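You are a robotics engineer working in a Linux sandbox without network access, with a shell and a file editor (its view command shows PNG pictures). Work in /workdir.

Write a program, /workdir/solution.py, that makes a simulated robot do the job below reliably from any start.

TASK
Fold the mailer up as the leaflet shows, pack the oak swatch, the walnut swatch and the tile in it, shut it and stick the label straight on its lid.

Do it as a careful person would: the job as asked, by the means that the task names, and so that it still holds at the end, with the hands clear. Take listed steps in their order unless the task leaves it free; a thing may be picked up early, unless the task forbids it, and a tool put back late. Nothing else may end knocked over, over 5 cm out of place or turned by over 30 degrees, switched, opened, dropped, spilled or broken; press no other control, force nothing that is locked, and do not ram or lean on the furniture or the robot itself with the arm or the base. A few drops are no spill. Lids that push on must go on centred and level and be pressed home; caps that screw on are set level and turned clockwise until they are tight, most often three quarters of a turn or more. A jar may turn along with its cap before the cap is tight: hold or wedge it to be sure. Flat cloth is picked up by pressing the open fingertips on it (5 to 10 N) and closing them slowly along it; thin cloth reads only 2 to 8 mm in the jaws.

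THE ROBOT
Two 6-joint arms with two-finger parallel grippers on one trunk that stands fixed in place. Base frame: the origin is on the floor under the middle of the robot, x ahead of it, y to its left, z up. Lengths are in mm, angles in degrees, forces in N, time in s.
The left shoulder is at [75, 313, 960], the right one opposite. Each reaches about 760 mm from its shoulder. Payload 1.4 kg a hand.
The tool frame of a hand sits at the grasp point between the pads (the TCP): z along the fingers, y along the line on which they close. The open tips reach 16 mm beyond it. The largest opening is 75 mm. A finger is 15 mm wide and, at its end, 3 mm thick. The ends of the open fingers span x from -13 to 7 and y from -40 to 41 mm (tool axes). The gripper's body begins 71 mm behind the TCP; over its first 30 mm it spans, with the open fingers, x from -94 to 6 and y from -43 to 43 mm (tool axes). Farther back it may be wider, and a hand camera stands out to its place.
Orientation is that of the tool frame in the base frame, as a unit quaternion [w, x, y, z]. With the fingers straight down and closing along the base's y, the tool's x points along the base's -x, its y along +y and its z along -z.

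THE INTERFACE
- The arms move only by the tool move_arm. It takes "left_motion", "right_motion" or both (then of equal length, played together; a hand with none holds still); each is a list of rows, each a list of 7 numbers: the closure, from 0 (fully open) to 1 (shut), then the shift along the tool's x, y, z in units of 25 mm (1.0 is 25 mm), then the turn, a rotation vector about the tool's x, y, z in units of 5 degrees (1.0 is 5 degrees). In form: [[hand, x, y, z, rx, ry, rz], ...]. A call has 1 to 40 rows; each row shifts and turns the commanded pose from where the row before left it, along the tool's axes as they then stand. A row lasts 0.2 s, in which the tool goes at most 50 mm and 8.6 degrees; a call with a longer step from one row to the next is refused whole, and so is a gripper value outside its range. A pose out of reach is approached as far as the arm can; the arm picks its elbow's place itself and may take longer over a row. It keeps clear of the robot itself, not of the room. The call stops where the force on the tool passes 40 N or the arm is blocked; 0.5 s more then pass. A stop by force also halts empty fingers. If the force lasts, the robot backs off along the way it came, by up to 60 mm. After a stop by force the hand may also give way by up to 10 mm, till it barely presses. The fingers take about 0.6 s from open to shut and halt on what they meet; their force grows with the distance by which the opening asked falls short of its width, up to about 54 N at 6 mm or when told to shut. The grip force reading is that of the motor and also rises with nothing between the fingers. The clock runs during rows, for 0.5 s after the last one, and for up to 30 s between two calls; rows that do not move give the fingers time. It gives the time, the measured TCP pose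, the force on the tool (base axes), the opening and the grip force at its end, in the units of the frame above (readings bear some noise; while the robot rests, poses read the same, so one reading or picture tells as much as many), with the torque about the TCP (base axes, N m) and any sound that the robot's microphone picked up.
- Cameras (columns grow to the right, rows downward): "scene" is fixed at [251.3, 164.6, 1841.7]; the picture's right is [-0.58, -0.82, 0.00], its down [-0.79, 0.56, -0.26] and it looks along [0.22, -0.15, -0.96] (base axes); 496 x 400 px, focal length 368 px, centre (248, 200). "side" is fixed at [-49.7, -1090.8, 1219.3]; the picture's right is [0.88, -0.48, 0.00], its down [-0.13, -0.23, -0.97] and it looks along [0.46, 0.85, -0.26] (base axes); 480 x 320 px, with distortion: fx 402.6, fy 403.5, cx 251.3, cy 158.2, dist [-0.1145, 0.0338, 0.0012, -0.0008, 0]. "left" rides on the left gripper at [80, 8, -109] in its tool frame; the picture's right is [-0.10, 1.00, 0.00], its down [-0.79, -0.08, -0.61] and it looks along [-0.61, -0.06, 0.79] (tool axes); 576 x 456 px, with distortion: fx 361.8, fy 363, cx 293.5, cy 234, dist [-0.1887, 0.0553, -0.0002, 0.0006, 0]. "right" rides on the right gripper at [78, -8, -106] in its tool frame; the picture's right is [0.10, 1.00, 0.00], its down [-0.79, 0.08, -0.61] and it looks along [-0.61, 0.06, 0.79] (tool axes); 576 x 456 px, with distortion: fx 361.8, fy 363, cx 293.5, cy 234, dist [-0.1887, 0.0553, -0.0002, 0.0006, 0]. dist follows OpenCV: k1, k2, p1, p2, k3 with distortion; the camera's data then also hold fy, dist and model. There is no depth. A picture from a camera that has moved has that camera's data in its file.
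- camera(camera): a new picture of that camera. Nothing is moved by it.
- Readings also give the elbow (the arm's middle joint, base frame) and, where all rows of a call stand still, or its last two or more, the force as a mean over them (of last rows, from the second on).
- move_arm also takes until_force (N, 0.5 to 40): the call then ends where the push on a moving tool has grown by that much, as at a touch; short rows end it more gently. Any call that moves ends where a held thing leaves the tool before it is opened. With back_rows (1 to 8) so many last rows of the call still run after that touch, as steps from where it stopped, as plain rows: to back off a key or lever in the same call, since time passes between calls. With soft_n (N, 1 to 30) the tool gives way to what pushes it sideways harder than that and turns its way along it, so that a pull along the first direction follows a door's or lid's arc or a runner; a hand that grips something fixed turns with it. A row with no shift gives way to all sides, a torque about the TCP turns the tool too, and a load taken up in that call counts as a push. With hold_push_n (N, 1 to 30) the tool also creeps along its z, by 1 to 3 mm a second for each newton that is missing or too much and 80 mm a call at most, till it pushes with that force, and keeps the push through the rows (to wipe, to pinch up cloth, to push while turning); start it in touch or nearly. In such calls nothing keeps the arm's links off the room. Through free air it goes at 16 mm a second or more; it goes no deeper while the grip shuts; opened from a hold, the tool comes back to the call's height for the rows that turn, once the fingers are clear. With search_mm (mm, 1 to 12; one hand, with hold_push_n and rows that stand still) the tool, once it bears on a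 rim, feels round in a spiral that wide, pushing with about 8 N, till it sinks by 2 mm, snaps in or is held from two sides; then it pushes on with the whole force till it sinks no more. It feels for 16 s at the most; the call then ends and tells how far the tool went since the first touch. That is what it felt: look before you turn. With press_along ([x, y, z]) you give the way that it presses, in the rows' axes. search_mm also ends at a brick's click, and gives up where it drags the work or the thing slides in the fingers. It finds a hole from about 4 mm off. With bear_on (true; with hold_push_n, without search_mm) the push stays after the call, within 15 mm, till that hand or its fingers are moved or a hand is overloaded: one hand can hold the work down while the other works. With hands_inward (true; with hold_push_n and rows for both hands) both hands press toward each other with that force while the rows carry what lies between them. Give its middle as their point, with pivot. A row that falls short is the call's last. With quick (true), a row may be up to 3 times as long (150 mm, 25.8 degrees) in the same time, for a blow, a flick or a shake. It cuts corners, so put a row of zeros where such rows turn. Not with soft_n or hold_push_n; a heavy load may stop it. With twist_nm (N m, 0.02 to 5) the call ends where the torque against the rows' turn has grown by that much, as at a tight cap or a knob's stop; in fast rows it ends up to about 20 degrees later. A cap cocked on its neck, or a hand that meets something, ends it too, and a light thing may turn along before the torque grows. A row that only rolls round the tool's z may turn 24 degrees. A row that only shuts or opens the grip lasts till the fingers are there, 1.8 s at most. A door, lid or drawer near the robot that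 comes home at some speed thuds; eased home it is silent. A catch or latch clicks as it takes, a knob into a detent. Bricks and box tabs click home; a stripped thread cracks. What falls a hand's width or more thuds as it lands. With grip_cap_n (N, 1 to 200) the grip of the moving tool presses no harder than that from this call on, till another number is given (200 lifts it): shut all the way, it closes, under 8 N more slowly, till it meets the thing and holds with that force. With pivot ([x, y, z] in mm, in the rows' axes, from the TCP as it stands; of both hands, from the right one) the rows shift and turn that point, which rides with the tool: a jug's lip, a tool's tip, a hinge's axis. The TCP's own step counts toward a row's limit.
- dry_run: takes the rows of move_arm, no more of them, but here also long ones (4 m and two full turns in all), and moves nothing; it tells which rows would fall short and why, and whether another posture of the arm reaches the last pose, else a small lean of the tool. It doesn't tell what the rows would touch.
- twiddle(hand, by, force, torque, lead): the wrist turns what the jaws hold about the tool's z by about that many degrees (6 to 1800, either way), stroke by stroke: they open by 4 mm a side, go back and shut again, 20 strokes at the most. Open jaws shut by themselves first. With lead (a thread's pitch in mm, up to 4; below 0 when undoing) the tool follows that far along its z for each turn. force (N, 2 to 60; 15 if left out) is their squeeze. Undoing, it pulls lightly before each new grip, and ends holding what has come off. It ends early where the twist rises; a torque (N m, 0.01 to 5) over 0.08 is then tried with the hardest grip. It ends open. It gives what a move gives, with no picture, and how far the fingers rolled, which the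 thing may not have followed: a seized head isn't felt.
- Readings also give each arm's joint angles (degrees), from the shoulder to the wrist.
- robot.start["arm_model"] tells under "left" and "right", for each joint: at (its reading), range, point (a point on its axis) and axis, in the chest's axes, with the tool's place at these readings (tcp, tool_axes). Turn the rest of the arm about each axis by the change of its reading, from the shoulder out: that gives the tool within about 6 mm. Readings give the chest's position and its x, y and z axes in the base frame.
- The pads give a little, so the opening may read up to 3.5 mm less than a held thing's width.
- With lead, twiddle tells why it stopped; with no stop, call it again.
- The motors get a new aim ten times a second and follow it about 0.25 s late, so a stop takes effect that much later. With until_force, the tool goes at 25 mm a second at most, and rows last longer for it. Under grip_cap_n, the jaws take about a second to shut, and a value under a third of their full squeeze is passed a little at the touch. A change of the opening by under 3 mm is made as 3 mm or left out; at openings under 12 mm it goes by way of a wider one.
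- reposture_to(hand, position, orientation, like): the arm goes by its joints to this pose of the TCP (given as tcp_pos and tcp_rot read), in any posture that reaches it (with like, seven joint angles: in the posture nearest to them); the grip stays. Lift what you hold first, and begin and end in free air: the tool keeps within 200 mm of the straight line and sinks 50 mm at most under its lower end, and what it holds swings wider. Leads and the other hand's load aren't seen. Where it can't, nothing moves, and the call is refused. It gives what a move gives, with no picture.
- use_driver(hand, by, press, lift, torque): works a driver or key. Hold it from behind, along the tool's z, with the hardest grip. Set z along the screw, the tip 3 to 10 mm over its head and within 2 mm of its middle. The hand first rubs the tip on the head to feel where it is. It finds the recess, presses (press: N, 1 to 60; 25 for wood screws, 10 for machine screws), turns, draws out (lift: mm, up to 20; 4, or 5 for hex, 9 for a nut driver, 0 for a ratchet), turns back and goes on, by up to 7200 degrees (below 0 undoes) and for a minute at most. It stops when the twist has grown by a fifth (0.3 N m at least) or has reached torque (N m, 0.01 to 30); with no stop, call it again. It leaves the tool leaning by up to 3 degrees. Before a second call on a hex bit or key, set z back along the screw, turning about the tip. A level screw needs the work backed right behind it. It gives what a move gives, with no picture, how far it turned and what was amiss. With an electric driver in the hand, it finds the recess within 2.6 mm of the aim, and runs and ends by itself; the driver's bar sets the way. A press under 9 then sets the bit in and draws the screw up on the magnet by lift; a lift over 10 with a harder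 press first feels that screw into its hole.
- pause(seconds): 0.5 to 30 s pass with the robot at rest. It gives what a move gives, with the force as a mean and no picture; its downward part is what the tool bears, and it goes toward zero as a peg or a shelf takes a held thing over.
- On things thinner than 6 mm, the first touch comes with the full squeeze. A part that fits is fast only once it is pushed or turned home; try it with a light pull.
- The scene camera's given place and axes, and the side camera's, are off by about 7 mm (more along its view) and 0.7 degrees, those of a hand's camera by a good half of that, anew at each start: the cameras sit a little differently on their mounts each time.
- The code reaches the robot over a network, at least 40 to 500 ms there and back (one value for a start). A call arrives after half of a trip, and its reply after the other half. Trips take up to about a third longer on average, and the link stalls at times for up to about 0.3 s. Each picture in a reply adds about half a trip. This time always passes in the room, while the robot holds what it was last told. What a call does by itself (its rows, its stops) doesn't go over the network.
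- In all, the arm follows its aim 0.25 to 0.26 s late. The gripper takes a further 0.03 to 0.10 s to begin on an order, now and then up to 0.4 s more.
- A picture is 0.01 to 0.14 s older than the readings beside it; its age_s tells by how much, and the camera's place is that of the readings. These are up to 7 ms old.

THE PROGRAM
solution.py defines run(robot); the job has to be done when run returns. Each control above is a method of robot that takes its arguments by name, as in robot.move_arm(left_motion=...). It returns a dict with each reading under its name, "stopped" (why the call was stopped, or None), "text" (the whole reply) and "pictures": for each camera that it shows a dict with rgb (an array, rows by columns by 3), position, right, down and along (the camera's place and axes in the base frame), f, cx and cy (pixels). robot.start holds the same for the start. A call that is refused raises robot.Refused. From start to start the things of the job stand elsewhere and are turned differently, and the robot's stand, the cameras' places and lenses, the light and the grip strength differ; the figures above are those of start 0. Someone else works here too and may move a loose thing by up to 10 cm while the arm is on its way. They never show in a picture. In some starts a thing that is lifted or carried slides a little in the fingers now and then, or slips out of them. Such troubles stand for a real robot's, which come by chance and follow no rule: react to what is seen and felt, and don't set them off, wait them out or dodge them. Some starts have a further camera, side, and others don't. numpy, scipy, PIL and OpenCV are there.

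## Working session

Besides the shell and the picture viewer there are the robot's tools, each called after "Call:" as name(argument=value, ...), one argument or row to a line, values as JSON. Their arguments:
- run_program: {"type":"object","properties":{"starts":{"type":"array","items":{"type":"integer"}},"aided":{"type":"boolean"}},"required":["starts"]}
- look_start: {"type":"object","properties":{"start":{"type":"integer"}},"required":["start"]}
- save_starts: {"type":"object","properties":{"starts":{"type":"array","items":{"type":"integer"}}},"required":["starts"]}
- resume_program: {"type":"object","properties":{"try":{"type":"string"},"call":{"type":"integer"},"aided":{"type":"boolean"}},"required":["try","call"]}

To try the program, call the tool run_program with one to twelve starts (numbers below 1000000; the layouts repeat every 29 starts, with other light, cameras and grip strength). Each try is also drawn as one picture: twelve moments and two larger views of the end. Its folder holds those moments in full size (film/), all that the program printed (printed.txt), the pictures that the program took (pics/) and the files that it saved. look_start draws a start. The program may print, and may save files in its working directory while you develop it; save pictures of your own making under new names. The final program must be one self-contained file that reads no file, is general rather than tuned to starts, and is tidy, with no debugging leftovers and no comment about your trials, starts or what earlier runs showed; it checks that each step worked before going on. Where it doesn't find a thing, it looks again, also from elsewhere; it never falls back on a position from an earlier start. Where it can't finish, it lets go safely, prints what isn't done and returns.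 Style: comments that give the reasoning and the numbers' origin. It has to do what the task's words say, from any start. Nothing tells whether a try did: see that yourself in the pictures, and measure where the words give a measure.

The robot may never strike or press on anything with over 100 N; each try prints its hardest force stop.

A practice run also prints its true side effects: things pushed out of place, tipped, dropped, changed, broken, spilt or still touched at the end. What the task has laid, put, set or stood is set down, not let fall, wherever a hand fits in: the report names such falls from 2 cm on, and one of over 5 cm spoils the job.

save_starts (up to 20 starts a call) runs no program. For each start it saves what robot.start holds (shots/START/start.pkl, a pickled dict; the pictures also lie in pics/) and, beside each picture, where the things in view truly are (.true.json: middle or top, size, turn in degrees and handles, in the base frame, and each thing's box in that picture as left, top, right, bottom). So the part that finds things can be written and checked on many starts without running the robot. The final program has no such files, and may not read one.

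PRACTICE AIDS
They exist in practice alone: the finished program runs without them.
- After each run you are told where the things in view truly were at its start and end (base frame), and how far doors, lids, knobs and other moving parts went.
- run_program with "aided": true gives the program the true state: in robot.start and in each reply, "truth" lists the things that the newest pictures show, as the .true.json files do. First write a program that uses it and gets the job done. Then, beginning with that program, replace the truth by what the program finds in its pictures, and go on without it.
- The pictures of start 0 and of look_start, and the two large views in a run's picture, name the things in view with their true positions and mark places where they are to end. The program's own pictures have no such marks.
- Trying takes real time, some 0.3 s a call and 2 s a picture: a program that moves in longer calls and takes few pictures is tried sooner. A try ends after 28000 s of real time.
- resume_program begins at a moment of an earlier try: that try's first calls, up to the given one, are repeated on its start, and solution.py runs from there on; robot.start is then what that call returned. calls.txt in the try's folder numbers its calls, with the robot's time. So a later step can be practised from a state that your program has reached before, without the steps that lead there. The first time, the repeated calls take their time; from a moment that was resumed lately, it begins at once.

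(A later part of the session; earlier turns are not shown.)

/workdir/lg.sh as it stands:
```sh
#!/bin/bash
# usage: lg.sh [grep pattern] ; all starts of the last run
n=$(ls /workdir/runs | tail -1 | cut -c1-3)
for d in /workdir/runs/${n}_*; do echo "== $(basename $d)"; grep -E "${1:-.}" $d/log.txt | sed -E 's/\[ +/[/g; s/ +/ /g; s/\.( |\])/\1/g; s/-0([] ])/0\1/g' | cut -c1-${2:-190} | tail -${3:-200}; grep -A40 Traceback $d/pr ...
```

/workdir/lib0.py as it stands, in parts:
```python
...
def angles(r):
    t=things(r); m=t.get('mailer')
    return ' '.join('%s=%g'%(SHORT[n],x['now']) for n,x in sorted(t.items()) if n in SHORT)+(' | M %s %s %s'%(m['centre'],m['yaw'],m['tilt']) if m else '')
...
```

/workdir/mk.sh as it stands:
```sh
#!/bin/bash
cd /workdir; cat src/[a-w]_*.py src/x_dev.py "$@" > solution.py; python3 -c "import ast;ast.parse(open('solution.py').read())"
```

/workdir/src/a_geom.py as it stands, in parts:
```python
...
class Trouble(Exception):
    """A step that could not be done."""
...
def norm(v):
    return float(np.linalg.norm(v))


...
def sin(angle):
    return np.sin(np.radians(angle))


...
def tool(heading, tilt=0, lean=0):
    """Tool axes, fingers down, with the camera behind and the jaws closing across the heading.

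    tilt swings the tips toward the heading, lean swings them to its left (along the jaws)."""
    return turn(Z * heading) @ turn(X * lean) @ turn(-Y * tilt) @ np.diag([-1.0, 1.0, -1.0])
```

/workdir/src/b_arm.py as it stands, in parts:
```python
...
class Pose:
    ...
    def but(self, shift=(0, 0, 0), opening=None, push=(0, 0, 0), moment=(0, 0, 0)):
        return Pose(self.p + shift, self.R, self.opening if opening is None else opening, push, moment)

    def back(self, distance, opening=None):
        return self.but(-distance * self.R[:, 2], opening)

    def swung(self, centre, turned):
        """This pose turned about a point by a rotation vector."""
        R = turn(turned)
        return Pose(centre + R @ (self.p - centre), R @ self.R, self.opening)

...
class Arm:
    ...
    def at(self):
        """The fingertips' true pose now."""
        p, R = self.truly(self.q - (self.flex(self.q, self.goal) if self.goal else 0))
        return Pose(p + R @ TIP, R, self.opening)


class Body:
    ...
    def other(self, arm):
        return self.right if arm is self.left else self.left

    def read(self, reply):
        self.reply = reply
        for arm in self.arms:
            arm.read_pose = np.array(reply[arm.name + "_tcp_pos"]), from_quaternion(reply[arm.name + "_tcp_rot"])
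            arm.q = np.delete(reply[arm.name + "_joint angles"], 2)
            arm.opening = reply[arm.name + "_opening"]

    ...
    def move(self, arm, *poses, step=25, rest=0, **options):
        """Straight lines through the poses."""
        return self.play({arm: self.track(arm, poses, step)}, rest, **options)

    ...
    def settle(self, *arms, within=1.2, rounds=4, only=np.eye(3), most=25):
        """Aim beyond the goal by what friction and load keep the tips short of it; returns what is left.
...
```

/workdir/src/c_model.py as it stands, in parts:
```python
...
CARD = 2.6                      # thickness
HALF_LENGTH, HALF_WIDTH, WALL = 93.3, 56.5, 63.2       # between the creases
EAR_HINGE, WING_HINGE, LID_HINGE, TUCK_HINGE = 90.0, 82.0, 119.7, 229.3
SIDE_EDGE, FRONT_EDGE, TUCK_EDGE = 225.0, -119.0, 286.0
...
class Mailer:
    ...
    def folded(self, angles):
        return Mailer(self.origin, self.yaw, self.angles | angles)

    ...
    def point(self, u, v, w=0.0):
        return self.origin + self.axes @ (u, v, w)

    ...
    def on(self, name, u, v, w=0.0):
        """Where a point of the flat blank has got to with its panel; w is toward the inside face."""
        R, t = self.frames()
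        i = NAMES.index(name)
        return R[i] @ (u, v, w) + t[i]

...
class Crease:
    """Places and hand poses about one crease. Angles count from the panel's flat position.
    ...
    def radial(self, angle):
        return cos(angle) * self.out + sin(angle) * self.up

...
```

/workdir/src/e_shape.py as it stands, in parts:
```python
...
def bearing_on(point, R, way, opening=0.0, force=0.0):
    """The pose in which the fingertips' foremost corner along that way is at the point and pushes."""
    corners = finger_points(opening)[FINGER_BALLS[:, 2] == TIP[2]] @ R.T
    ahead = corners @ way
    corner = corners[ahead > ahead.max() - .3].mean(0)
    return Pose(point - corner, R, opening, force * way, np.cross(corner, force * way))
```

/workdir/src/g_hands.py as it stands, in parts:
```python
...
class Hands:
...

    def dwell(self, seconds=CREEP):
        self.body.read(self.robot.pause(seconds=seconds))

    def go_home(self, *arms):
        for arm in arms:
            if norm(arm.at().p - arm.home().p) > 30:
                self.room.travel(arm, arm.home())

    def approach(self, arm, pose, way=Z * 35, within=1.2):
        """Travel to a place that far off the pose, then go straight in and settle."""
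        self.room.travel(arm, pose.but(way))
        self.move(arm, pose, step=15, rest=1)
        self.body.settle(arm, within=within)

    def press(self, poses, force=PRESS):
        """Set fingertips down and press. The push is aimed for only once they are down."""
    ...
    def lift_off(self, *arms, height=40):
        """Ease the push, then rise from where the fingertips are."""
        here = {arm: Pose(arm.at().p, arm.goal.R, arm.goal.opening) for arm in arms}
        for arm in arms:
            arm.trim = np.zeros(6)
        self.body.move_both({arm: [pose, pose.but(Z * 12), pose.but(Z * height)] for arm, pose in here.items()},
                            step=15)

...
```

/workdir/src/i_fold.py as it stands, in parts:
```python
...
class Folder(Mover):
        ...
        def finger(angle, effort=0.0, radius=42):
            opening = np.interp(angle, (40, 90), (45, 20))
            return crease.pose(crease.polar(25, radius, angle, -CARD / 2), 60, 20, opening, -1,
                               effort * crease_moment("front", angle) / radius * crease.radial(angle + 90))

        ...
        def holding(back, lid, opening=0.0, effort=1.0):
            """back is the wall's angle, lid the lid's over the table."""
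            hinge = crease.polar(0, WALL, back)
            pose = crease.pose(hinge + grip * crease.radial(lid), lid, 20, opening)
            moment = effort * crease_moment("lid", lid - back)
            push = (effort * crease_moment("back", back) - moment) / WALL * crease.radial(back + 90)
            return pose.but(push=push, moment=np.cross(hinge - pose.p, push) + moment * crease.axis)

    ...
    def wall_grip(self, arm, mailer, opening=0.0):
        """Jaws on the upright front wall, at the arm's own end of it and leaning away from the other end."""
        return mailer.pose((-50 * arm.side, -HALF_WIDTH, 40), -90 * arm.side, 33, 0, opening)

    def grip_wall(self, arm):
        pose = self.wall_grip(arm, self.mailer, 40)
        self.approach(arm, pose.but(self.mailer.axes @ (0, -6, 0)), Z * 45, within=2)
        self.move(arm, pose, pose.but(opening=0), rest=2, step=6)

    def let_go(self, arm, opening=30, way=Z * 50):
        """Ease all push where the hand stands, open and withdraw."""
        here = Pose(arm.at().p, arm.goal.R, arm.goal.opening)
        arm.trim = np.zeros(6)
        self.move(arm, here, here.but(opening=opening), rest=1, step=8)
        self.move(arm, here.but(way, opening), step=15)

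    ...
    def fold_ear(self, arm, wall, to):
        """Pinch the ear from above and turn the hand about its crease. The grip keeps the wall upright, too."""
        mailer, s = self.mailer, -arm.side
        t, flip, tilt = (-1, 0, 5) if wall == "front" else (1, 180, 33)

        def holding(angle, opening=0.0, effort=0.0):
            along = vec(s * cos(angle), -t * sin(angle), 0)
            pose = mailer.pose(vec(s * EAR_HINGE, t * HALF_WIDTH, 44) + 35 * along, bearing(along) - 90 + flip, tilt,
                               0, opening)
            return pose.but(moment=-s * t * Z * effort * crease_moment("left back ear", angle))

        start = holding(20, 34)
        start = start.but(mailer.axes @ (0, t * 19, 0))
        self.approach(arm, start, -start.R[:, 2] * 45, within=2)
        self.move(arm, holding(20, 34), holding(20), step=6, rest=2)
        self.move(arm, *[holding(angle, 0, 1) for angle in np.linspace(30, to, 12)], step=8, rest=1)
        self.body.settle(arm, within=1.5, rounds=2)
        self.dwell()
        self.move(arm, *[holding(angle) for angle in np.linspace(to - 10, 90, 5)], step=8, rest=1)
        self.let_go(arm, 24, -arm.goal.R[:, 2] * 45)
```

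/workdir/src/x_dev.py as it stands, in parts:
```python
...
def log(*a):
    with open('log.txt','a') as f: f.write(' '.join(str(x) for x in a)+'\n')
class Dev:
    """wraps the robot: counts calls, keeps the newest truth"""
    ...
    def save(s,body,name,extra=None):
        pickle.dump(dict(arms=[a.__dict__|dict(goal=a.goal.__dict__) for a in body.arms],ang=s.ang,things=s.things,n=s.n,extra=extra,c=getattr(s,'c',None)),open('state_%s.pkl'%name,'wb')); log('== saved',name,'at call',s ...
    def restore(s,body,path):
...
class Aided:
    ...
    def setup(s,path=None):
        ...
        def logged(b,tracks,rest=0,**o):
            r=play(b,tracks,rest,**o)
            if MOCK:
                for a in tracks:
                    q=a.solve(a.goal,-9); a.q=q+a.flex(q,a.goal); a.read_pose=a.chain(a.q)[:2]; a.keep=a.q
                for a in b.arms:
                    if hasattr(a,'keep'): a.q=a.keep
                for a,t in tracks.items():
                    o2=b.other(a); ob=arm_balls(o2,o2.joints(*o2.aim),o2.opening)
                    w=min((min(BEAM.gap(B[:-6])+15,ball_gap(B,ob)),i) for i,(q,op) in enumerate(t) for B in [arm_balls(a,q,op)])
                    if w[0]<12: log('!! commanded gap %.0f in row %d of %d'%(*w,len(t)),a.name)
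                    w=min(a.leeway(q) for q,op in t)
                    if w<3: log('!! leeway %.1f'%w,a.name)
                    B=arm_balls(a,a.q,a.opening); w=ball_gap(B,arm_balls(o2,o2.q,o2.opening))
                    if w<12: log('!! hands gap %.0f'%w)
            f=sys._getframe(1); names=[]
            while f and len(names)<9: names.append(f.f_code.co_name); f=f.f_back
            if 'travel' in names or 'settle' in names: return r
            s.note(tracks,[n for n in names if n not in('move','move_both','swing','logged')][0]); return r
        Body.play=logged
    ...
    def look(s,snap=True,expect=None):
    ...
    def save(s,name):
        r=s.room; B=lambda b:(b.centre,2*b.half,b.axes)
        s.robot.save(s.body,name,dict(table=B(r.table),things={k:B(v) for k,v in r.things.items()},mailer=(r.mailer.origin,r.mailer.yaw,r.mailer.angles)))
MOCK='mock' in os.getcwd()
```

```bash
cd /workdir && ./lg.sh . 170 | grep -v -E ' (approach|press|lift_off) '
```

```text
== 039_start0
#84 settled l [6 25 11] e[-1 0 -1] F[0 0 0] o0 F=17 | 413 35 742 y-4 t0
#90 settled r [32 -112 16] e[0 1 0] F[4 2 -2] o45 F=17 | 413 35 741 y-4 t0
#91 fold_front r [35 -89 19] e[3 -3 3] F[-1 -1 0] o45 F=17 | 413 35 741 y-4 t0
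#92 fold_front r [34 -17 40] e[3 -1 5] F[1 -3 4] o20 F=132 | 413 35 741 y-4 t0
#95 settled r [34 -14 37] e[3 3 2] F[-1 -3 8] o20 F=138 RFe=-6 LFe=-6 | 413 35 741 y-4 t0
#97 fold_front r [34 -66 96] e[2 -1 -7] F[0 0 -2] o35 F=82 RFe=-1 LFe=-1 | 413 35 741 y-4 t0
look F~82 RFe~-1 LFe=-1 | 412 35 741 y-4 t0
== saved front at call 101 t 165.0
#106 settled l [6 253 9] e[0 0 -1] F[-1 0 0] o75 F~82 RFe~-1 LFe~-1 | 412 35 741 y-4 t0
#107 start_flap l [4 253 4] e[-3 0 1] F[-1 -2 22] o75 F~82 RFe~-1 LFe~-1 | 412 35 742 y-4 t0
#108 start_flap l [3 244 28] e[-4 3 3] F[-3 3 2] o74 F~82 RFe~-1 LFe~-1 tuck=19 | 412 37 742 y-4 t0
#109 start_flap l [6 240 51] e[-1 -1 -5] F[-1 1 -3] o75 F~82 RFe~-1 LFe~-1 tuck=19 | 412 37 742 y-4 t0
look F~82 RFe~-1 LFe~-1 tuck=19 | 412 37 742 y-4 t0
#114 settled r [0 -50 10] e[0 0 -1] F[0 0 1] o44 F=82 RFe=-1 LFe=-1 tuck=19 | 412 37 742 y-4 t0
#121 settled l [8 287 20] e[1 0 -1] F[0 1 0] o40 F=82 tuck=19 | 412 37 741 y-4 t0
#122 fold_back l [6 258 16] e[0 0 -2] F[0 2 1] o40 F=82 tuck=19 | 412 37 741 y-4 t0
#123 fold_back l [6 231 107] e[-1 1 -9] F[2 2 -2] o40 F=82 B=14 lid=11 tuck=22 | 412 37 741 y-4 t0
#124 fold_back l [13 199 91] e[6 10 -3] F[1 3 0] o40 F=82 B=18 lid=13 tuck=20 | 412 37 741 y-4 t0
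#128 settled l [4 187 94] e[-2 -3 0] F[0 2 -1] o40 F=82 B=22 lid=12 tuck=20 | 412 37 741 y-4 t0
#129 fold_back l [4 189 92] e[-3 0 -2] F[0 2 0] o2 F=82 B=31 lid=6 tuck=-3 | 412 37 741 y-4 t0
#130 fold_back l [4 50 130] e[-3 -3 8] F[-3 6 7] o3 F=82 B=140 LBe=-9 lid=-77 tuck=-6 | 413 37 741 y-5 t0
#132 settled l [4 47 128] e[-3 -6 5] F[-2 7 8] o2 F=82 B=143 LBe=-19 lid=-80 tuck=-6 | 413 36 741 y-5 t0
#134 fold_back l [4 131 129] e[-3 0 0] F[-1 0 0] o2 F=82 B=89 LBe~-20 lid=-47 tuck=-1 | 413 36 741 y-4 t0
#135 fold_back l [-31 194 181] e[-6 0 -5] F[1 0 -2] o40 F=82 B=78 LBe=-8 lid=-44 tuck=2 | 413 36 741 y-4 t0
look F~82 B=77 RBe~-8 LBe=-8 lid=-44 tuck=2 | 414 37 741 y-4 t0
== saved back at call 139 t 237.8
#143 settled l [-49 -62 40] e[1 0 0] F[-2 0 0] o40 F=82 B=77 RBe~-8 LBe=-8 lid=-44 tuck~2 | 414 37 741 y-4 t0
#144 grip_wall l [-48 -55 35] e[2 1 -5] F[1 -2 0] o2 F=90 B=75 RBe~-8 LBe=-8 lid=-44 tuck~2 | 413 39 742 y-4 t0
#145 carry l [-52 92 60] e[7 7 -2] F[-3 -1 0] o2 F=77 B=74 RBe~-8 LBe=-8 Ro=1 lid~-44 tuck~2 | 424 84 755 y-89 t12
#146 set_down l [-56 -49 46] e[-6 7 0] F[0 0 1] o2 F=84 B=74 RBe~-8 LBe=-8 Ro~1 lid=-44 tuck~2 | 424 84 748 y-90 t5
#148 settled l [-49 -57 45] e[1 0 -1] F[-1 0 0] o2 F=85 B=74 RBe~-8 LBe=-8 Ro~1 lid=-44 tuck~2 | 416 78 747 y-89 t5
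#149 set_down l [-49 -60 37] e[1 -3 -3] F[-1 -2 2] o2 F=90 B=73 RBe~-8 LBe=-8 Ro~1 lid=-44 tuck~2 | 413 79 743 y-89 t1
#150 set_down l [-49 -59 37] e[1 -3 -3] F[-1 0 0] o2 F=90 B=73 RBe~-8 LBe=-8 Ro~1 lid=-44 tuck~2 | 413 77 743 y-89 t1
#151 let_go l [-53 -70 36] e[-4 -11 -2] F[-1 -1 0] o30 F=82 B=73 RBe~-8 LBe=-8 Ro~1 lid=-44 tuck~2 | 412 77 742 y-89 t0
#152 let_go l [-52 -69 83] e[-3 -9 -4] F[0 0 0] o30 F=82 B=73 RBe~-8 LBe=-8 Ro~1 lid=-44 tuck~2 | 412 77 742 y-89 t0
look F=82 B~73 RBe~-8 LBe=-8 Ro~1 lid~-44 tuck~2 | 412 77 742 y-89 t0
== saved carried at call 154 t 262.8
#158 settled l [-190 7 9] e[0 0 -1] F[-1 -1 1] o0 F=82 B=73 RBe~-8 LBe=-8 Ro~1 lid=-44 tuck=2 | 412 77 742 y-89 t0
#163 settled r [124 -64 42] e[1 0 -2] F[0 1 -1] o34 F=82 B~73 RBe~-8 LBe=-8 lid~-44 tuck~2 | 412 77 742 y-89 t0
#164 fold_ear r [123 -45 46] e[0 -1 2] F[1 -1 0] o2 F~82 B~73 RFe=20 RBe=-8 LBe=-8 lid~-44 tuck~2 | 411 77 742 y-90 t0
#165 fold_ear r [57 -37 46] e[-3 1 2] F[-3 2 2] o2 F=89 B=73 RFe=148 RBe~-8 LBe=-8 Ro=1 Lo=-4 Lt=1 Li=2 lid~-44 tuck~2 | 411 77 743 y-89 t1
#167 settled r [58 -37 46] e[-2 1 2] F[-3 0 1] o2 F=89 B=73 RFe=148 RBe~-8 LBe=-8 Ro=1 Lo=-4 Lt=1 Li=2 lid~-44 tuck~2 | 412 77 743 y-89 t1
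#169 fold_ear r [89 -20 46] e[-1 2 2] F[-1 1 0] o2 F=89 B~73 RFe=91 RBe=-8 LBe=-8 Lo=-2 lid~-44 tuck~2 | 412 77 742 y-89 t1
#170 let_go r [88 -16 45] e[-1 4 -1] F[1 -1 0] o24 F=82 B~73 RFe=88 RBe=-8 LBe=-8 lid~-44 tuck~2 | 412 77 742 y-89 t0
#171 let_go r [89 -20 84] e[0 4 -7] F[-3 5 -1] o24 F=82 B~73 RFe=88 RBe=-8 LBe=-8 lid~-44 tuck~2 | 412 77 742 y-89 t0
#175 settled r [122 64 44] e[0 1 0] F[2 0 0] o34 F~82 B~73 RFe~88 RBe=-8 LBe=-8 lid~-44 tuck~2 | 412 77 742 y-89 t0
#176 fold_ear r [121 48 43] e[-1 4 -1] F[1 1 0] o2 F~82 B~73 RFe=88 RBe=21 LBe=-8 lid~-44 tuck~2 | 415 77 742 y-88 t0
#177 fold_ear r [58 40 43] e[-2 2 -1] F[2 -1 0] o2 F~82 B=91 RFe=88 RBe=148 LBe=-8 Lo=-3 Lt=1 Li=1 lid=-43 tuck~2 | 415 77 743 y-89 t1
#179 settled r [60 38 44] e[-1 0 0] F[7 -7 0] o2 F~82 B=90 RFe=88 RBe=148 LBe=-8 Ro=1 Lo=-5 Lt=1 Li=2 lid=-43 tuck~2 | 413 77 744 y-89 t1
#181 fold_ear r [89 22 43] e[-1 1 -1] F[-1 -1 1] o2 F~82 B~90 RFe=88 RBe=90 LBe=-8 lid~-43 tuck~2 | 413 77 741 y-89 t0
#182 let_go r [88 28 42] e[-1 6 -1] F[-1 1 1] o24 F~82 B=78 RFe=88 RBe=88 LBe=-8 lid~-43 tuck~2 | 413 77 741 y-89 t0
#183 let_go r [89 4 75] e[0 7 -6] F[-2 2 0] o24 F=82 B~78 RFe=88 RBe=88 LBe=-8 lid~-43 tuck~2 | 413 77 741 y-89 t0
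look F=82 B~78 RFe~88 RBe~88 LBe=-8 lid~-43 tuck~2 | 412 77 742 y-89 t0
== saved ears_right at call 187 t 336.9
#190 settled r [191 6 8] e[1 -1 -2] F[1 0 0] o0 F=82 B=78 RFe=88 RBe=88 LBe~-8 lid=-43 tuck~2 | 412 77 742 y-89 t0
#194 settled l [-123 -63 43] e[0 0 -1] F[0 -1 0] o34 F=82 B~78 RFe=88 RBe=88 LBe~-8 lid~-43 tuck~2 | 412 77 742 y-89 t0
#195 fold_ear l [-123 -46 41] e[-1 -1 -3] F[0 -2 1] o2 F~82 B~78 RFe=88 LFe=20 RBe=88 LBe=-8 lid~-43 tuck~2 | 411 77 742 y-89 t0
#196 fold_ear l [-58 -38 40] e[2 0 -4] F[1 2 1] o2 F=90 B=77 RFe=88 LFe=148 RBe=88 LBe~-8 Ro=-2 Ri=1 lid~-43 tuck~2 | 411 77 742 y-89 t1
#198 settled l [-58 -39 41] e[2 -1 -3] F[-1 -1 -1] o2 F=89 B=77 RFe=88 LFe=148 RBe=88 LBe~-8 Ro=-3 Rt=1 Ri=2 lid~-43 tuck~2 | 412 77 744 y-89 t1
#200 fold_ear l [-89 -21 43] e[1 1 -1] F[1 1 -1] o2 F=90 B~77 RFe=88 LFe=91 RBe=88 LBe=-8 Ro=-1 lid~-43 tuck~2 | 412 77 744 y-89 t0
#201 let_go l [-91 -29 44] e[-2 -8 1] F[0 0 0] o24 F=82 B~77 RFe=88 LFe=88 RBe=88 LBe=-8 lid~-43 tuck~2 | 412 77 742 y-89 t0
#202 let_go l [-93 -35 84] e[-4 -10 -4] F[0 1 -1] o24 F=82 B~77 RFe=88 LFe=88 RBe=88 LBe=-8 lid~-43 tuck~2 | 412 77 742 y-89 t0
#208 settled l [-122 64 44] e[1 1 0] F[-2 -1 2] o34 F~82 B~77 RFe=88 LFe=88 RBe~88 LBe=-12 lid~-43 tuck~2 | 412 77 741 y-89 t0
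#209 fold_ear l [-115 39 40] e[8 -6 -4] F[0 1 -2] o0 F~82 B~77 RFe=88 LFe=88 RBe~88 LBe=-8 lid~-43 tuck~2 | 412 77 741 y-89 t0
#210 fold_ear l [-46 27 36] e[15 -11 -8] F[-2 -3 -1] o0 F=82 B=67 RFe=88 LFe=88 RBe=88 LBe=-8 lid~-43 tuck~2 | 412 77 741 y-89 t0
#212 settled l [-61 40 43] e[0 2 -1] F[2 1 0] o0 F=82 B=67 RFe=88 LFe=88 RBe~88 LBe=-8 lid=-43 tuck~2 | 412 77 741 y-89 t0
#214 fold_ear l [-95 21 45] e[-5 -1 1] F[1 1 0] o0 F~82 B=67 RFe=88 LFe=88 RBe=88 LBe=-8 lid~-43 tuck~2 | 412 77 741 y-89 t0
#215 let_go l [-97 10 41] e[-2 -10 -5] F[1 1 -1] o24 F~82 B~67 RFe=88 LFe=88 RBe=88 LBe=-8 lid~-43 tuck~2 | 412 77 741 y-89 t0
#216 let_go l [-96 -11 79] e[-1 -8 -4] F[0 2 -3] o24 F=82 B~67 RFe=88 LFe=88 RBe=88 LBe=-8 lid~-43 tuck~2 | 412 77 741 y-89 t0
look F=82 B~67 RFe~88 LFe=88 RBe~88 LBe=-8 lid~-43 tuck~2 | 412 77 742 y-89 t0
== saved ears_left at call 220 t 411.4
01:01
```

```bash
cd /workdir && python3 - <<'EOF'
s=open('src/i_fold.py').read()
a=s.index('        start = holding(20, 34)'); b=s.index('        self.move(arm, *[holding(angle, 0, 1)')
s=s[:a]+'''        # The wrist can't roll back far enough for a flat front ear, so the jaws meet that one askew.
        name = "%s %s ear" % (arm.name, wall)
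        first = max(mailer.angles[name], 20 if wall == "front" else 0)
        start = holding(first, 34)
        start = start.but((mailer.on(name, s * 125, t * 108) - start.p) * (1, 1, 0))
        self.approach(arm, start, -start.R[:, 2] * 45, within=2)
        self.move(arm, start.but(opening=0), holding(first), step=6, rest=2)
'''+s[b:]
s=s.replace("np.linspace(30, to, 12)], step=8","np.linspace(first + 10, to, 12)], step=8")
s+='''
    def roll_side(self, arm):
        """Raise the outer wall and roll the inner wall over the ears, in one stroke of the inner finger."""
        mailer, s, side, holder = self.mailer, -arm.side, arm.name, self.body.other(arm)
        crease = Crease(mailer, side + " outer")

        def shape(outer, roll):
            return mailer.folded({side + " outer": outer, side + " top": roll / 2, side + " inner": roll / 2})

        def raising(outer):
            """Until the inner wall is steeper than the finger's back, its edge rides on that."""
            roll = .4 * outer
            edge = shape(outer, roll).on(side + " inner", s * SIDE_EDGE, -7, -CARD / 2)
            slope = max(outer + roll, 55)
            tip = edge - 19 * crease.radial(slope) - 3 * crease.radial(slope + 90)
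            tip[2] = max(tip[2], mailer.origin[2] + 4)
            return crease.pose(tip, 43, 25, np.interp(outer, (45, 80), (0, 66)), 1)

        def rolling(roll, squeeze=0.0):
            """From 90 degrees on, the outer finger keeps the outer wall from springing back."""
            tip = shape(90, roll).on(side + " inner", s * 206, -7, -CARD / 2)
            slope = np.interp(roll, (40, 90, 140), (45, 60, 88))
            width = ((crease.origin - tip) @ crease.out + CARD / 2) / sin(slope)
            opening = np.interp(roll, (65, 95), (66, width))
            pose = crease.pose(tip, slope, 25, opening, 1)
            return pose.but(opening=opening - squeeze, push=-Z * 2 * sin(roll))

        grip = self.wall_grip(holder, mailer)
        self.grip_wall(holder)
        self.move(holder, grip.swung(mailer.point(-s * HALF_LENGTH, 0), -s * 6 * mailer.axes[:, 1]), step=6, rest=1)
        under = raising(10)
        self.approach(arm, under.but(crease.out * 28), Z * 30, within=2)
        self.move(arm, under, step=8)
        self.move(holder, grip, grip.but(push=-Z * 10), step=6, rest=1)
        self.body.settle(holder, only=(X, Y), within=2, rounds=2)
        for outer in ((20,30,40),(50,60,70),(80,90)):
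            self.move(arm, *[raising(o) for o in outer], step=10,rest=1)
        for roll in ((45,55,65),(75,85,95),(105,115,125),(135,145,155),(165,175,180)):
            self.move(arm, *[rolling(r) for r in roll], step=8, rest=1)
            self.body.settle(arm, within=2, rounds=2)
        self.move(arm, rolling(180, 9), rest=3)
        self.dwell()
        self.let_go(arm, 30, Z * 70)
        self.let_go(holder)
'''
open('src/i_fold.py','w').write(s)
EOF
cat > e23.py <<'EOF'
class J(Aided,Folder): pass
def run(robot):
    j=J(Dev(robot)); j.setup('039_start0/state_ears_right.pkl'); L,R=j.body.arms; room=j.room
    for arm in (L,):
        o=j.body.other(arm); j.press({o:bearing_on(j.mailer.point(190*arm.side,0,CARD),tool(j.mailer.yaw+90,10),-Z)},12)
        for wall in ('front','back'):
            j.fold_ear(arm,wall,148); room.mailer=j.mailer.folded({arm.name+' '+wall+' ear':88})
        j.lift_off(o); j.go_home(arm,o); j.look(); j.save('ears')
    for arm in (L,R):
        j.roll_side(arm); room.mailer=j.mailer.folded({arm.name+' '+k:90 for k in('outer','top','inner')}); j.go_home(L,R); j.look(); j.save('side_'+arm.name)
EOF
./mk.sh e23.py && python3 mock.py runs/039_start0/state_ears_right.pkl
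```

```text
mock ok, t=133
```

Call:
resume_program(
  try="039_start0",
  call=187,
  aided=true,
)

```text
start 0: the program crashed; ended at 453 s after 59 calls; force stops 0; side effects: fs box front is still touched; fs box left side is still touched; fs box left inner is still touched; picture: runs/040_start0/film.png
truly, at the start (base frame, mm): mailer middle [438.0, -3.0, 741.0], turned -88.0 degrees; oak swatch middle [640.0, 194.0, 748.0], turned 129.0 degrees; mailer inside top [442.0, -2.0, 743.0], turned -88.0 degrees; walnut swatch middle [683.0, 360.0, 748.0], turned 10.0 degrees; tile middle [446.0, 298.0, 748.0], turned 61.0 degrees; label middle [642.0, -330.0, 815.0], turned -105.0 degrees; mailer front wall middle [350.0, -5.0, 741.0], turned to -0.0 degrees (shut 90.0, open 0.0); mailer right front ear middle [355.0, -120.0, 741.0], turned to -0.0 degrees (shut 90.0, open 0.0); mailer left front ear middle [348.0, 110.0, 741.0], turned to -0.0 degrees (shut 90.0, open 0.0); mailer right outer wall middle [442.0, -127.0, 741.0], turned to -0.0 degrees (shut 90.0, open 0.0); mailer right wall top middle [443.0, -162.0, 741.0], turned to 0.0 degrees (shut 90.0, open 0.0); mailer right inner wall middle [444.0, -197.0, 741.0], turned to 0.0 degrees (shut 90.0, open 0.0); mailer left outer wall middle [434.0, 122.0, 741.0], turned to -0.0 degrees (shut 90.0, open 0.0); mailer back wall middle [526.0, 0.0, 741.0], turned to -0.0 degrees (shut 90.0, open 0.0); mailer right back ear middle [528.0, -115.0, 741.0], turned to 0.0 degrees (shut 90.0, open 0.0); mailer left wall top middle [433.0, 157.0, 741.0], turned to 0.0 degrees (shut 90.0, open 0.0)
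truly, at the end (base frame, mm): mailer middle [419.0, 75.0, 742.0], turned -90.0 degrees; oak swatch middle [585.0, 346.0, 748.0], turned -175.0 degrees; mailer inside top [423.0, 75.0, 743.0], turned -90.0 degrees; walnut swatch middle [683.0, 360.0, 748.0], turned 10.0 degrees; tile middle [512.0, 419.0, 748.0], turned 13.0 degrees; label middle [642.0, -330.0, 815.0], turned -105.0 degrees; mailer left inner wall middle [419.0, 161.0, 778.0], turned to 124.2 degrees (shut 90.0, open 0.0); mailer left outer wall middle [419.0, 168.0, 773.0], turned to 90.5 degrees (shut 90.0, open 0.0); mailer left wall top middle [419.0, 165.0, 807.0], turned to 53.6 degrees (shut 90.0, open 0.0); mailer left front ear middle [387.0, 165.0, 772.0], turned to 90.0 degrees (shut 90.0, open 0.0); mailer left back ear middle [457.0, 165.0, 777.0], turned to 90.0 degrees (shut 90.0, open 0.0); mailer right front ear middle [387.0, -16.0, 772.0], turned to 88.1 degrees (shut 90.0, open 0.0); mailer front wall middle [362.0, 75.0, 773.0], turned to 89.6 degrees (shut 90.0, open 0.0); mailer right back ear middle [457.0, -16.0, 777.0], turned to 87.6 degrees (shut 90.0, open 0.0); mailer right outer wall middle [418.0, -50.0, 742.0], turned to 0.8 degrees (shut 90.0, open 0.0); mailer back wall middle [482.0, 75.0, 773.0], turned to 77.7 degrees (shut 90.0, open 0.0)
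truly, parts that move: mailer front wall turns from 90 (shut) to 0 (open) degrees: -0 at the start, -0 to 138.1 on the way, 89.6 at the end; mailer right front ear turns from 90 (shut) to 0 (open) degrees: -0 at the start, -6.5 to 148.5 on the way, 88.1 at the end; mailer left front ear turns from 90 (shut) to 0 (open) degrees: -0 at the start, -6.5 to 149.4 on the way, 90 at the end; mailer right outer wall turns from 90 (shut) to 0 (open) degrees: -0 at the start, -5.2 to 5.4 on the way, 0.8 at the end; mailer right wall top turns from 90 (shut) to 0 (open) degrees: 0 at the start, -0.4 to 1.4 on the way, -0.3 at the end; mailer right inner wall turns from 90 (shut) to 0 (open) degrees: 0 at the start, 0 to 2.5 on the way, 0.3 at the end; mailer left outer wall turns from 90 (shut) to 0 (open) degrees: -0 at the start, -4.9 to 90.5 on the way, 90.5 at the end; mailer back wall turns from 90 (shut) to 0 (open) degrees: -0 at the start, -0 to 143.7 on the way, 77.7 at the end
Traceback (most recent call last):
  File "solution.py", line 1454, in run
    j.roll_side(arm); room.mailer=j.mailer.folded({arm.name+' '+k:90 for k in('outer','top','inner')}); j.go_home(L,R); j.look(); j.save('side_'+arm.name)
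    ~~~~~~~~~~~^^^^^
  File "solution.py", line 1336, in roll_side
    self.move(arm, *[rolling(r) for r in roll], step=8, rest=1)
    ~~~~~~~~~^^^^^^^^^^^^^^^^^^^^^^^^^^^^^^^^^^^^^^^^^^^^^^^^^^
  File "solution.py", line 962, in move
    raise Trouble("the %s hand was stopped: %s" % (arm.name, self.body.reply["stopped"]))
<run_path>.Trouble: the left hand was stopped: stopped in row 4 (left hand): the held thing left the tool; the commanded pose is now the measured one
```

```bash
cd /workdir && cat > lg2.sh <<'EOF'
#!/bin/bash
# like lg.sh but prints only the angles that changed
n=$(ls /workdir/runs | tail -1 | cut -c1-3)
for d in /workdir/runs/${n}_*; do echo "== $(basename $d)"; python3 - "$d" "${1:-.}" "${2:-400}" <<'PY'
import re,sys
last={};lm=None;out=[]
for l in open(sys.argv[1]+'/log.txt'):
    l=re.sub(r'-0([] ])',r'0\1',re.sub(r'\.( |\])',r'\1',re.sub(r' +',' ',re.sub(r'\[ +','[',l.rstrip()))))
    if not re.search(sys.argv[2],l) and not l.startswith(('!!','==')): continue
    if ' | ' in l or l.endswith('|'):
        h,m=l.rsplit('|',1); A=dict(re.findall(r' (\w+)[=~](-?\d+)',h)); h=re.sub(r' \w+[=~]-?\d+','',h)
        ch=['%s=%s'%(k,A.get(k,'0')) for k in dict.fromkeys(list(A)+list(last)) if abs(int(A.get(k,0))-int(last.get(k,0)))>=2 or l.startswith('look') and abs(int(A.get(k,0)))>1]
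        for c in ch: k,v=c.split('='); last[k]=v
        l=h.strip()+' '+' '.join(ch)+(' |'+m if m!=lm else ''); lm=m
    out.append(l[:220])
print('\n'.join(out[-int(sys.argv[3]):]))
PY
grep -A60 Traceback $d/printed.txt | tail -1; done; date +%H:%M
EOF
chmod +x lg2.sh; ./lg2.sh 'fold_ear|roll|look|settled|let_go'
```

```text
== 040_start0
#190 settled r [189 9 10] e[-1 2 0] F[0 0 -1] o0 F=82 B=78 RFe=88 RBe=88 LBe=-8 lid=-43 tuck=2 | 412 77 742 y-89 t0
#194 settled l [-125 -65 43] e[0 -1 -1] F[0 0 0] o34 
#195 fold_ear l [-122 -50 45] e[0 -6 1] F[-1 -1 2] o2 LFe=21 | 409 77 742 y-88 t0
#196 fold_ear l [-58 -41 45] e[2 -3 1] F[2 1 4] o2 F=89 B=76 LFe=148 Ro=-4 Ri=2 | 409 77 743 y-88 t1
#198 settled l [-59 -41 45] e[2 -3 1] F[2 -2 4] o2  | 409 77 744 y-88 t1
#200 fold_ear l [-90 -24 44] e[0 -3 0] F[2 0 3] o2 LFe=92 | 409 77 743 y-88 t1
#201 let_go l [-92 -34 44] e[-2 -10 0] F[0 1 0] o24 F=82 LFe=89 Ro=0 Ri=0 | 409 77 742 y-88 t0
#202 let_go l [-92 -39 85] e[-3 -11 -3] F[0 -1 -2] o24 
#207 settled l [-126 73 43] e[-1 1 -1] F[-2 0 0] o34 Ro=2 | 409 77 744 y-88 t2
#208 fold_ear l [-123 60 51] e[2 4 7] F[-2 2 4] o2 LBe=-5 Ro=-4 Ri=2 | 409 77 743 y-88 t1
#209 fold_ear l [-61 35 52] e[-1 -3 8] F[-3 -1 3] o2 B=90 LBe=147 Ro=0 Ri=0 | 409 77 741 y-88 t0
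#211 settled l [-61 35 52] e[0 -3 8] F[-4 -4 10] o2 
#213 fold_ear l [-85 32 50] e[5 10 6] F[-1 -2 7] o2 B=92 LBe=93 | 419 77 741 y-91 t0
#214 let_go l [-89 21 47] e[-4 -11 -4] F[-1 -1 1] o24 B=78 LBe=88 | 417 77 742 y-90 t0
#215 let_go l [-87 1 84] e[-2 -7 -4] F[2 2 -1] o24 
look F=82 B=78 RFe=88 LFe=89 RBe=88 LBe=88 lid=-44 tuck=2
== saved ears at call 219 t 411.9
#223 settled r [49 -62 39] e[-1 0 -1] F[0 -1 -1] o40 
#225 roll_side r [51 -56 47] e[-4 0 3] F[0 -1 1] o3 F=90 B=76 Ro=5 | 416 77 750 y-90 t5
#229 settled l [-244 -1 12] e[0 -1 0] F[0 -1 0] o0 
#230 roll_side l [-214 0 10] e[2 0 -2] F[-1 1 -1] o0 
#231 roll_side r [47 -54 44] e[-3 2 4] F[4 -3 12] o3 Lo=7 Lt=4 Li=3 Ro=0 | 417 75 741 y-90 t0
#233 settled r [48 -54 45] e[-2 3 5] F[0 2 11] o3  | 418 75 742 y-90 t0
#234 roll_side l [-175 3 79] e[1 3 -3] F[-2 1 -1] o0 Lo=37 Lt=9 Li=8 | 418 74 742 y-90 t0
#235 roll_side l [-128 3 95] e[4 3 0] F[-2 0 0] o47 Lo=75 Lt=7 Li=6 | 418 74 741 y-90 t0
#236 roll_side l [-91 4 91] e[3 4 5] F[-2 0 2] o66 LBe=91 Lo=90 Lt=13 Li=12
#237 roll_side l [-72 3 76] e[7 4 5] F[0 -2 1] o66 LBe=93 Lt=41 Li=14
#239 settled l [-78 0 72] e[1 0 0] F[-1 2 1] o66 Lt=45 Li=12
#240 roll_side l [-72 -1 58] e[0 0 2] F[-1 -1 3] o55 LBe=98 Lt=64 Li=22
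#240 settled l [-72 -1 58] e[0 0 2] F[-1 -1 3] o55 
#241 roll_side l [-69 0 46] e[4 0 3] F[0 2 2] o44 LBe=96 Lt=58 Li=60
#242 settled l [-72 0 44] e[1 1 1] F[0 1 2] o44 LBe=94 Li=64
#243 roll_side l [-79 0 37] e[2 1 7] F[0 -2 7] o27 LBe=89 Lt=49 Li=99
#245 settled l [-79 2 31] e[3 3 1] F[-2 -4 10] o28 Li=104
!! #246 stopped stopped in row 4 (left hand): the held thing left the tool; the commanded pose is now the measured one
#246 roll_side l [-88 3 30] e[0 0 0] F[1 0 -2] o9 B=78 Lt=54 Li=124 | 419 75 742 y-90 t0
<run_path>.Trouble: the left hand was stopped: stopped in row 4 (left hand): the held thing left the tool; the commanded pose is now the measured one
01:06
```

```bash
cd /workdir && ls runs/040_start0 runs/040_start0/film; ls runs/040_start0/pics | tail -8; tail -5 runs/040_start0/calls.txt | cut -c1-200; cat mont.py
```

```text
runs/040_start0:
calls.txt
film
film.png
log.txt
pics
printed.txt
shots.pkl
solution.py
state_ears.pkl

runs/040_start0/film:
00_123s.png
01_140s.png
02_158s.png
03_178s.png
04_199s.png
05_227s.png
06_270s.png
07_303s.png
08_337s.png
09_378s.png
10_412s.png
11_453s.png
227_scene.json
227_scene.png
262_scene.json
262_scene.png
242 446.5 s move_arm
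243 448.4 s move_arm
244 449.4 s move_arm
245 450.4 s move_arm
246 452.5 s move_arm
import sys,glob,os
from PIL import Image, ImageDraw
# usage: mont.py out cols scale files...
out,cols,sc=sys.argv[1],int(sys.argv[2]),float(sys.argv[3]); fs=sys.argv[4:]
ims=[Image.open(f).convert('RGB') for f in fs]
w=int(max(i.width for i in ims)*sc); h=int(max(i.height for i in ims)*sc)
M=Image.new('RGB',(w*cols,h*((len(ims)+cols-1)//cols)))
for k,(f,i) in enumerate(zip(fs,ims)):
    i=i.resize((int(i.width*sc),int(i.height*sc)),Image.LANCZOS); ImageDraw.Draw(i).text((3,3),os.path.basename(f),fill=(255,255,0))
    M.paste(i,(k%cols*w,k//cols*h))
M.save(out)
```

View /workdir/runs/040_start0/film.png

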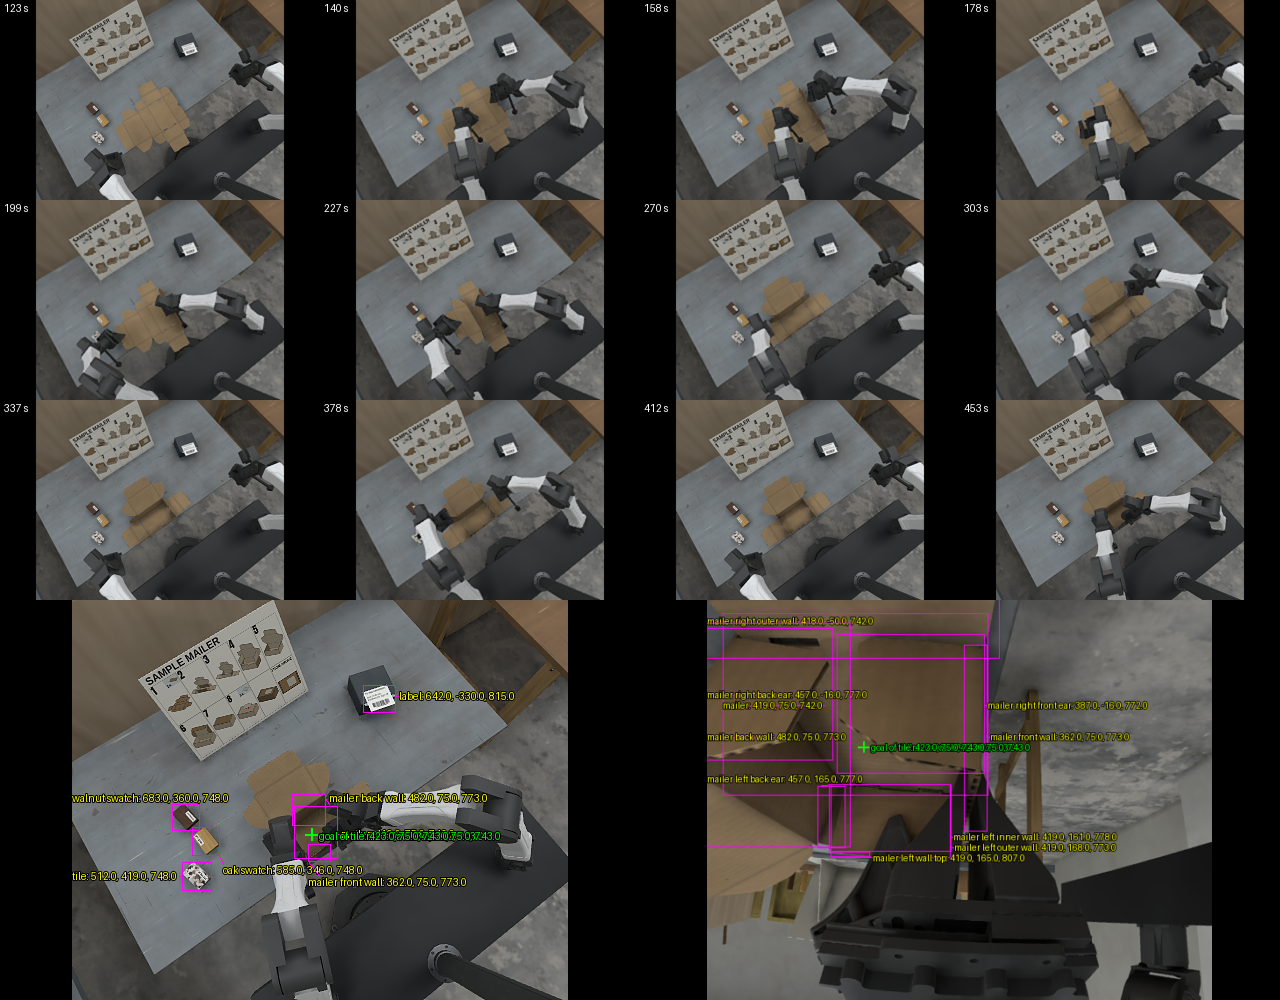

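```bash
cd /workdir && python3 - <<'EOF'
s=open('src/x_dev.py').read()
s=s.replace('''        pickle.dump(dict(arms=[a.__dict__|dict(goal=a.goal.__dict__) for a in body.arms],ang=s.ang,things=s.things,n=s.n,extra=extra,c=getattr(s,'c',None)),open('state_%s.pkl'%name,'wb')); log('== saved',name,'at call',s.n,'t',s.t)''',
'''        os.makedirs('st',exist_ok=True)
        pickle.dump(dict(arms=[a.__dict__|dict(goal=a.goal.__dict__) for a in body.arms],ang=s.ang,things=s.things,n=s.n,extra=extra,c=getattr(s,'c',None)),open('state_%s.pkl'%name if name else 'st/%d.pkl'%s.n,'wb'))
        if name: log('== saved',name,'at call',s.n,'t',s.t)''')
s=s.replace('''            f=sys._getframe(1); names=[]''','''            if not MOCK: s.save(None)
            f=sys._getframe(1); names=[]''')
s=s.replace("if n not in('move','move_both','swing','logged')","if n not in('move','move_both','swing','logged','stroke')")
open('src/x_dev.py','w').write(s)
s=open('src/g_hands.py').read()
s=s.replace('''    def dwell(self''','''    def stroke(self, arm, *poses, **options):
        """Move, and carry on after the stop that comes when card slides out from between the open fingers."""
        holder = self.body.other(arm)
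        held = holder.goal
        for _ in range(3):
            if self.body.move(arm, *poses, **options):
                return
            if "left the tool" not in (self.body.reply["stopped"] or ""):
                break
            self.body.move(holder, held)
            poses = poses[np.argmin([norm(pose.p - arm.at().p) for pose in poses]):]
        raise Trouble("the %s hand was stopped: %s" % (arm.name, self.body.reply["stopped"]))

    def dwell(self''')
open('src/g_hands.py','w').write(s)
s=open('src/i_fold.py').read()
a=s.index('        grip = self.wall_grip(holder, mailer)\n        self.grip_wall(holder)'); 
s=s[:a]+'''        # The other hand holds the far back ear down on the floor, which keeps the back wall upright.
        def ear_grip(back, opening=0.0):
            pose = mailer.pose((-s * EAR_HINGE, 22, 42), 0, 25, 0, opening)
            return pose.swung(mailer.point(0, HALF_WIDTH), (back - 90) * mailer.axes[:, 0])

        grip = ear_grip(max(mailer.angles["back"], 92 * (mailer.angles[holder.name + " outer"] < 45)))
        self.approach(holder, ear_grip(mailer.angles["back"], 34), Z * 40, within=2)
        self.move(holder, ear_grip(mailer.angles["back"]), rest=4, grip_cap_n=20)
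        self.move(holder, grip.but(push=-Z * 8), step=4, rest=1)
        self.move(holder, grip.swung(mailer.point(-s * HALF_LENGTH, 0), -s * 6 * mailer.axes[:, 1]).but(push=-Z * 3),
                  step=6, rest=1)
        under = raising(10)
        self.approach(arm, under.but(crease.out * 28), Z * 30, within=2)
        self.move(arm, under, step=8)
        self.move(holder, grip.but(push=-Z * 10), step=6, rest=1)
        self.stroke(arm, *[raising(outer) for outer in range(20, 91, 10)], step=10, rest=1)
        for roll in ((45,55,65),(75,85,95),(105,115,125),(135,145,155),(165,175,180)):
            self.stroke(arm, *[rolling(r) for r in roll], step=8, rest=1)
            self.body.settle(arm, within=2, rounds=1)
        self.stroke(arm, rolling(180, 9), rest=3)
        self.dwell()
        self.let_go(arm, 30, Z * 70)
        self.let_go(holder)
        self.move(holder, holder.goal, grip_cap_n=200)
'''
open('src/i_fold.py','w').write(s)
EOF
cat > e23.py <<'EOF'
class J(Aided,Folder): pass
def run(robot):
    j=J(Dev(robot)); j.setup('040_start0/state_ears.pkl'); L,R=j.body.arms; room=j.room
    for arm in (L,R):
        j.roll_side(arm); room.mailer=j.mailer.folded({arm.name+' '+k:90 for k in('outer','top','inner')}); j.go_home(L,R); j.look(); j.save('side_'+arm.name)
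EOF
./mk.sh e23.py && python3 mock.py runs/040_start0/state_ears.pkl
```

```text
mock ok, t=84
```

Call:
resume_program(
  try="040_start0",
  call=219,
  aided=true,
)

```text
start 0: the program ran to its end; ended at 533 s after 67 calls; force stops 0; side effects: none; picture: runs/041_start0/film.png
truly, at the start (base frame, mm): mailer middle [438.0, -3.0, 741.0], turned -88.0 degrees; oak swatch middle [640.0, 194.0, 748.0], turned 129.0 degrees; mailer inside top [442.0, -2.0, 743.0], turned -88.0 degrees; walnut swatch middle [683.0, 360.0, 748.0], turned 10.0 degrees; tile middle [446.0, 298.0, 748.0], turned 61.0 degrees; label middle [642.0, -330.0, 815.0], turned -105.0 degrees; mailer front wall middle [350.0, -5.0, 741.0], turned to -0.0 degrees (shut 90.0, open 0.0); mailer right front ear middle [355.0, -120.0, 741.0], turned to -0.0 degrees (shut 90.0, open 0.0); mailer left front ear middle [348.0, 110.0, 741.0], turned to -0.0 degrees (shut 90.0, open 0.0); mailer right outer wall middle [442.0, -127.0, 741.0], turned to -0.0 degrees (shut 90.0, open 0.0); mailer right wall top middle [443.0, -162.0, 741.0], turned to 0.0 degrees (shut 90.0, open 0.0); mailer right inner wall middle [444.0, -197.0, 741.0], turned to 0.0 degrees (shut 90.0, open 0.0); mailer left outer wall middle [434.0, 122.0, 741.0], turned to -0.0 degrees (shut 90.0, open 0.0); mailer back wall middle [526.0, 0.0, 741.0], turned to -0.0 degrees (shut 90.0, open 0.0); mailer right back ear middle [528.0, -115.0, 741.0], turned to 0.0 degrees (shut 90.0, open 0.0); mailer left wall top middle [433.0, 157.0, 741.0], turned to 0.0 degrees (shut 90.0, open 0.0)
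truly, at the end (base frame, mm): mailer middle [423.0, 6.0, 741.0], turned -88.0 degrees; oak swatch middle [585.0, 346.0, 748.0], turned -175.0 degrees; mailer inside top [427.0, 7.0, 743.0], turned -88.0 degrees; walnut swatch middle [683.0, 360.0, 748.0], turned 10.0 degrees; tile middle [512.0, 419.0, 748.0], turned 13.0 degrees; label middle [642.0, -330.0, 815.0], turned -105.0 degrees; mailer left inner wall middle [416.0, 162.0, 791.0], turned to 56.4 degrees (shut 90.0, open 0.0); mailer right inner wall middle [431.0, -188.0, 742.0], turned to 0.3 degrees (shut 90.0, open 0.0); mailer left wall top middle [416.0, 164.0, 758.0], turned to 29.1 degrees (shut 90.0, open 0.0); mailer right wall top middle [429.0, -153.0, 742.0], turned to -0.2 degrees (shut 90.0, open 0.0); mailer right front ear middle [390.0, -86.0, 775.0], turned to 87.6 degrees (shut 90.0, open 0.0); mailer right outer wall middle [428.0, -118.0, 742.0], turned to 0.0 degrees (shut 90.0, open 0.0); mailer left front ear middle [383.0, 96.0, 775.0], turned to 87.6 degrees (shut 90.0, open 0.0); mailer left outer wall middle [418.0, 131.0, 748.0], turned to 12.7 degrees (shut 90.0, open 0.0); mailer left back ear middle [461.0, 106.0, 777.0], turned to 70.8 degrees (shut 90.0, open 0.0); mailer right back ear middle [468.0, -83.0, 778.0], turned to 87.1 degrees (shut 90.0, open 0.0)
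truly, parts that move: mailer front wall turns from 90 (shut) to 0 (open) degrees: -0 at the start, -0 to 89.7 on the way, 81.2 at the end; mailer right front ear turns from 90 (shut) to 0 (open) degrees: -0 at the start, -0 to 88.3 on the way, 87.6 at the end; mailer left front ear turns from 90 (shut) to 0 (open) degrees: -0 at the start, -0.9 to 149.4 on the way, 87.6 at the end; mailer right outer wall turns from 90 (shut) to 0 (open) degrees: -0 at the start, -5.2 to 4.9 on the way, 0 at the end; mailer right wall top turns from 90 (shut) to 0 (open) degrees: 0 at the start, -0.4 to 1.4 on the way, -0.2 at the end; mailer right inner wall turns from 90 (shut) to 0 (open) degrees: 0 at the start, 0 to 2.5 on the way, 0.3 at the end; mailer left outer wall turns from 90 (shut) to 0 (open) degrees: -0 at the start, -0.1 to 90.4 on the way, 12.7 at the end; mailer back wall turns from 90 (shut) to 0 (open) degrees: -0 at the start, -0 to 92.3 on the way, 73 at the end
```

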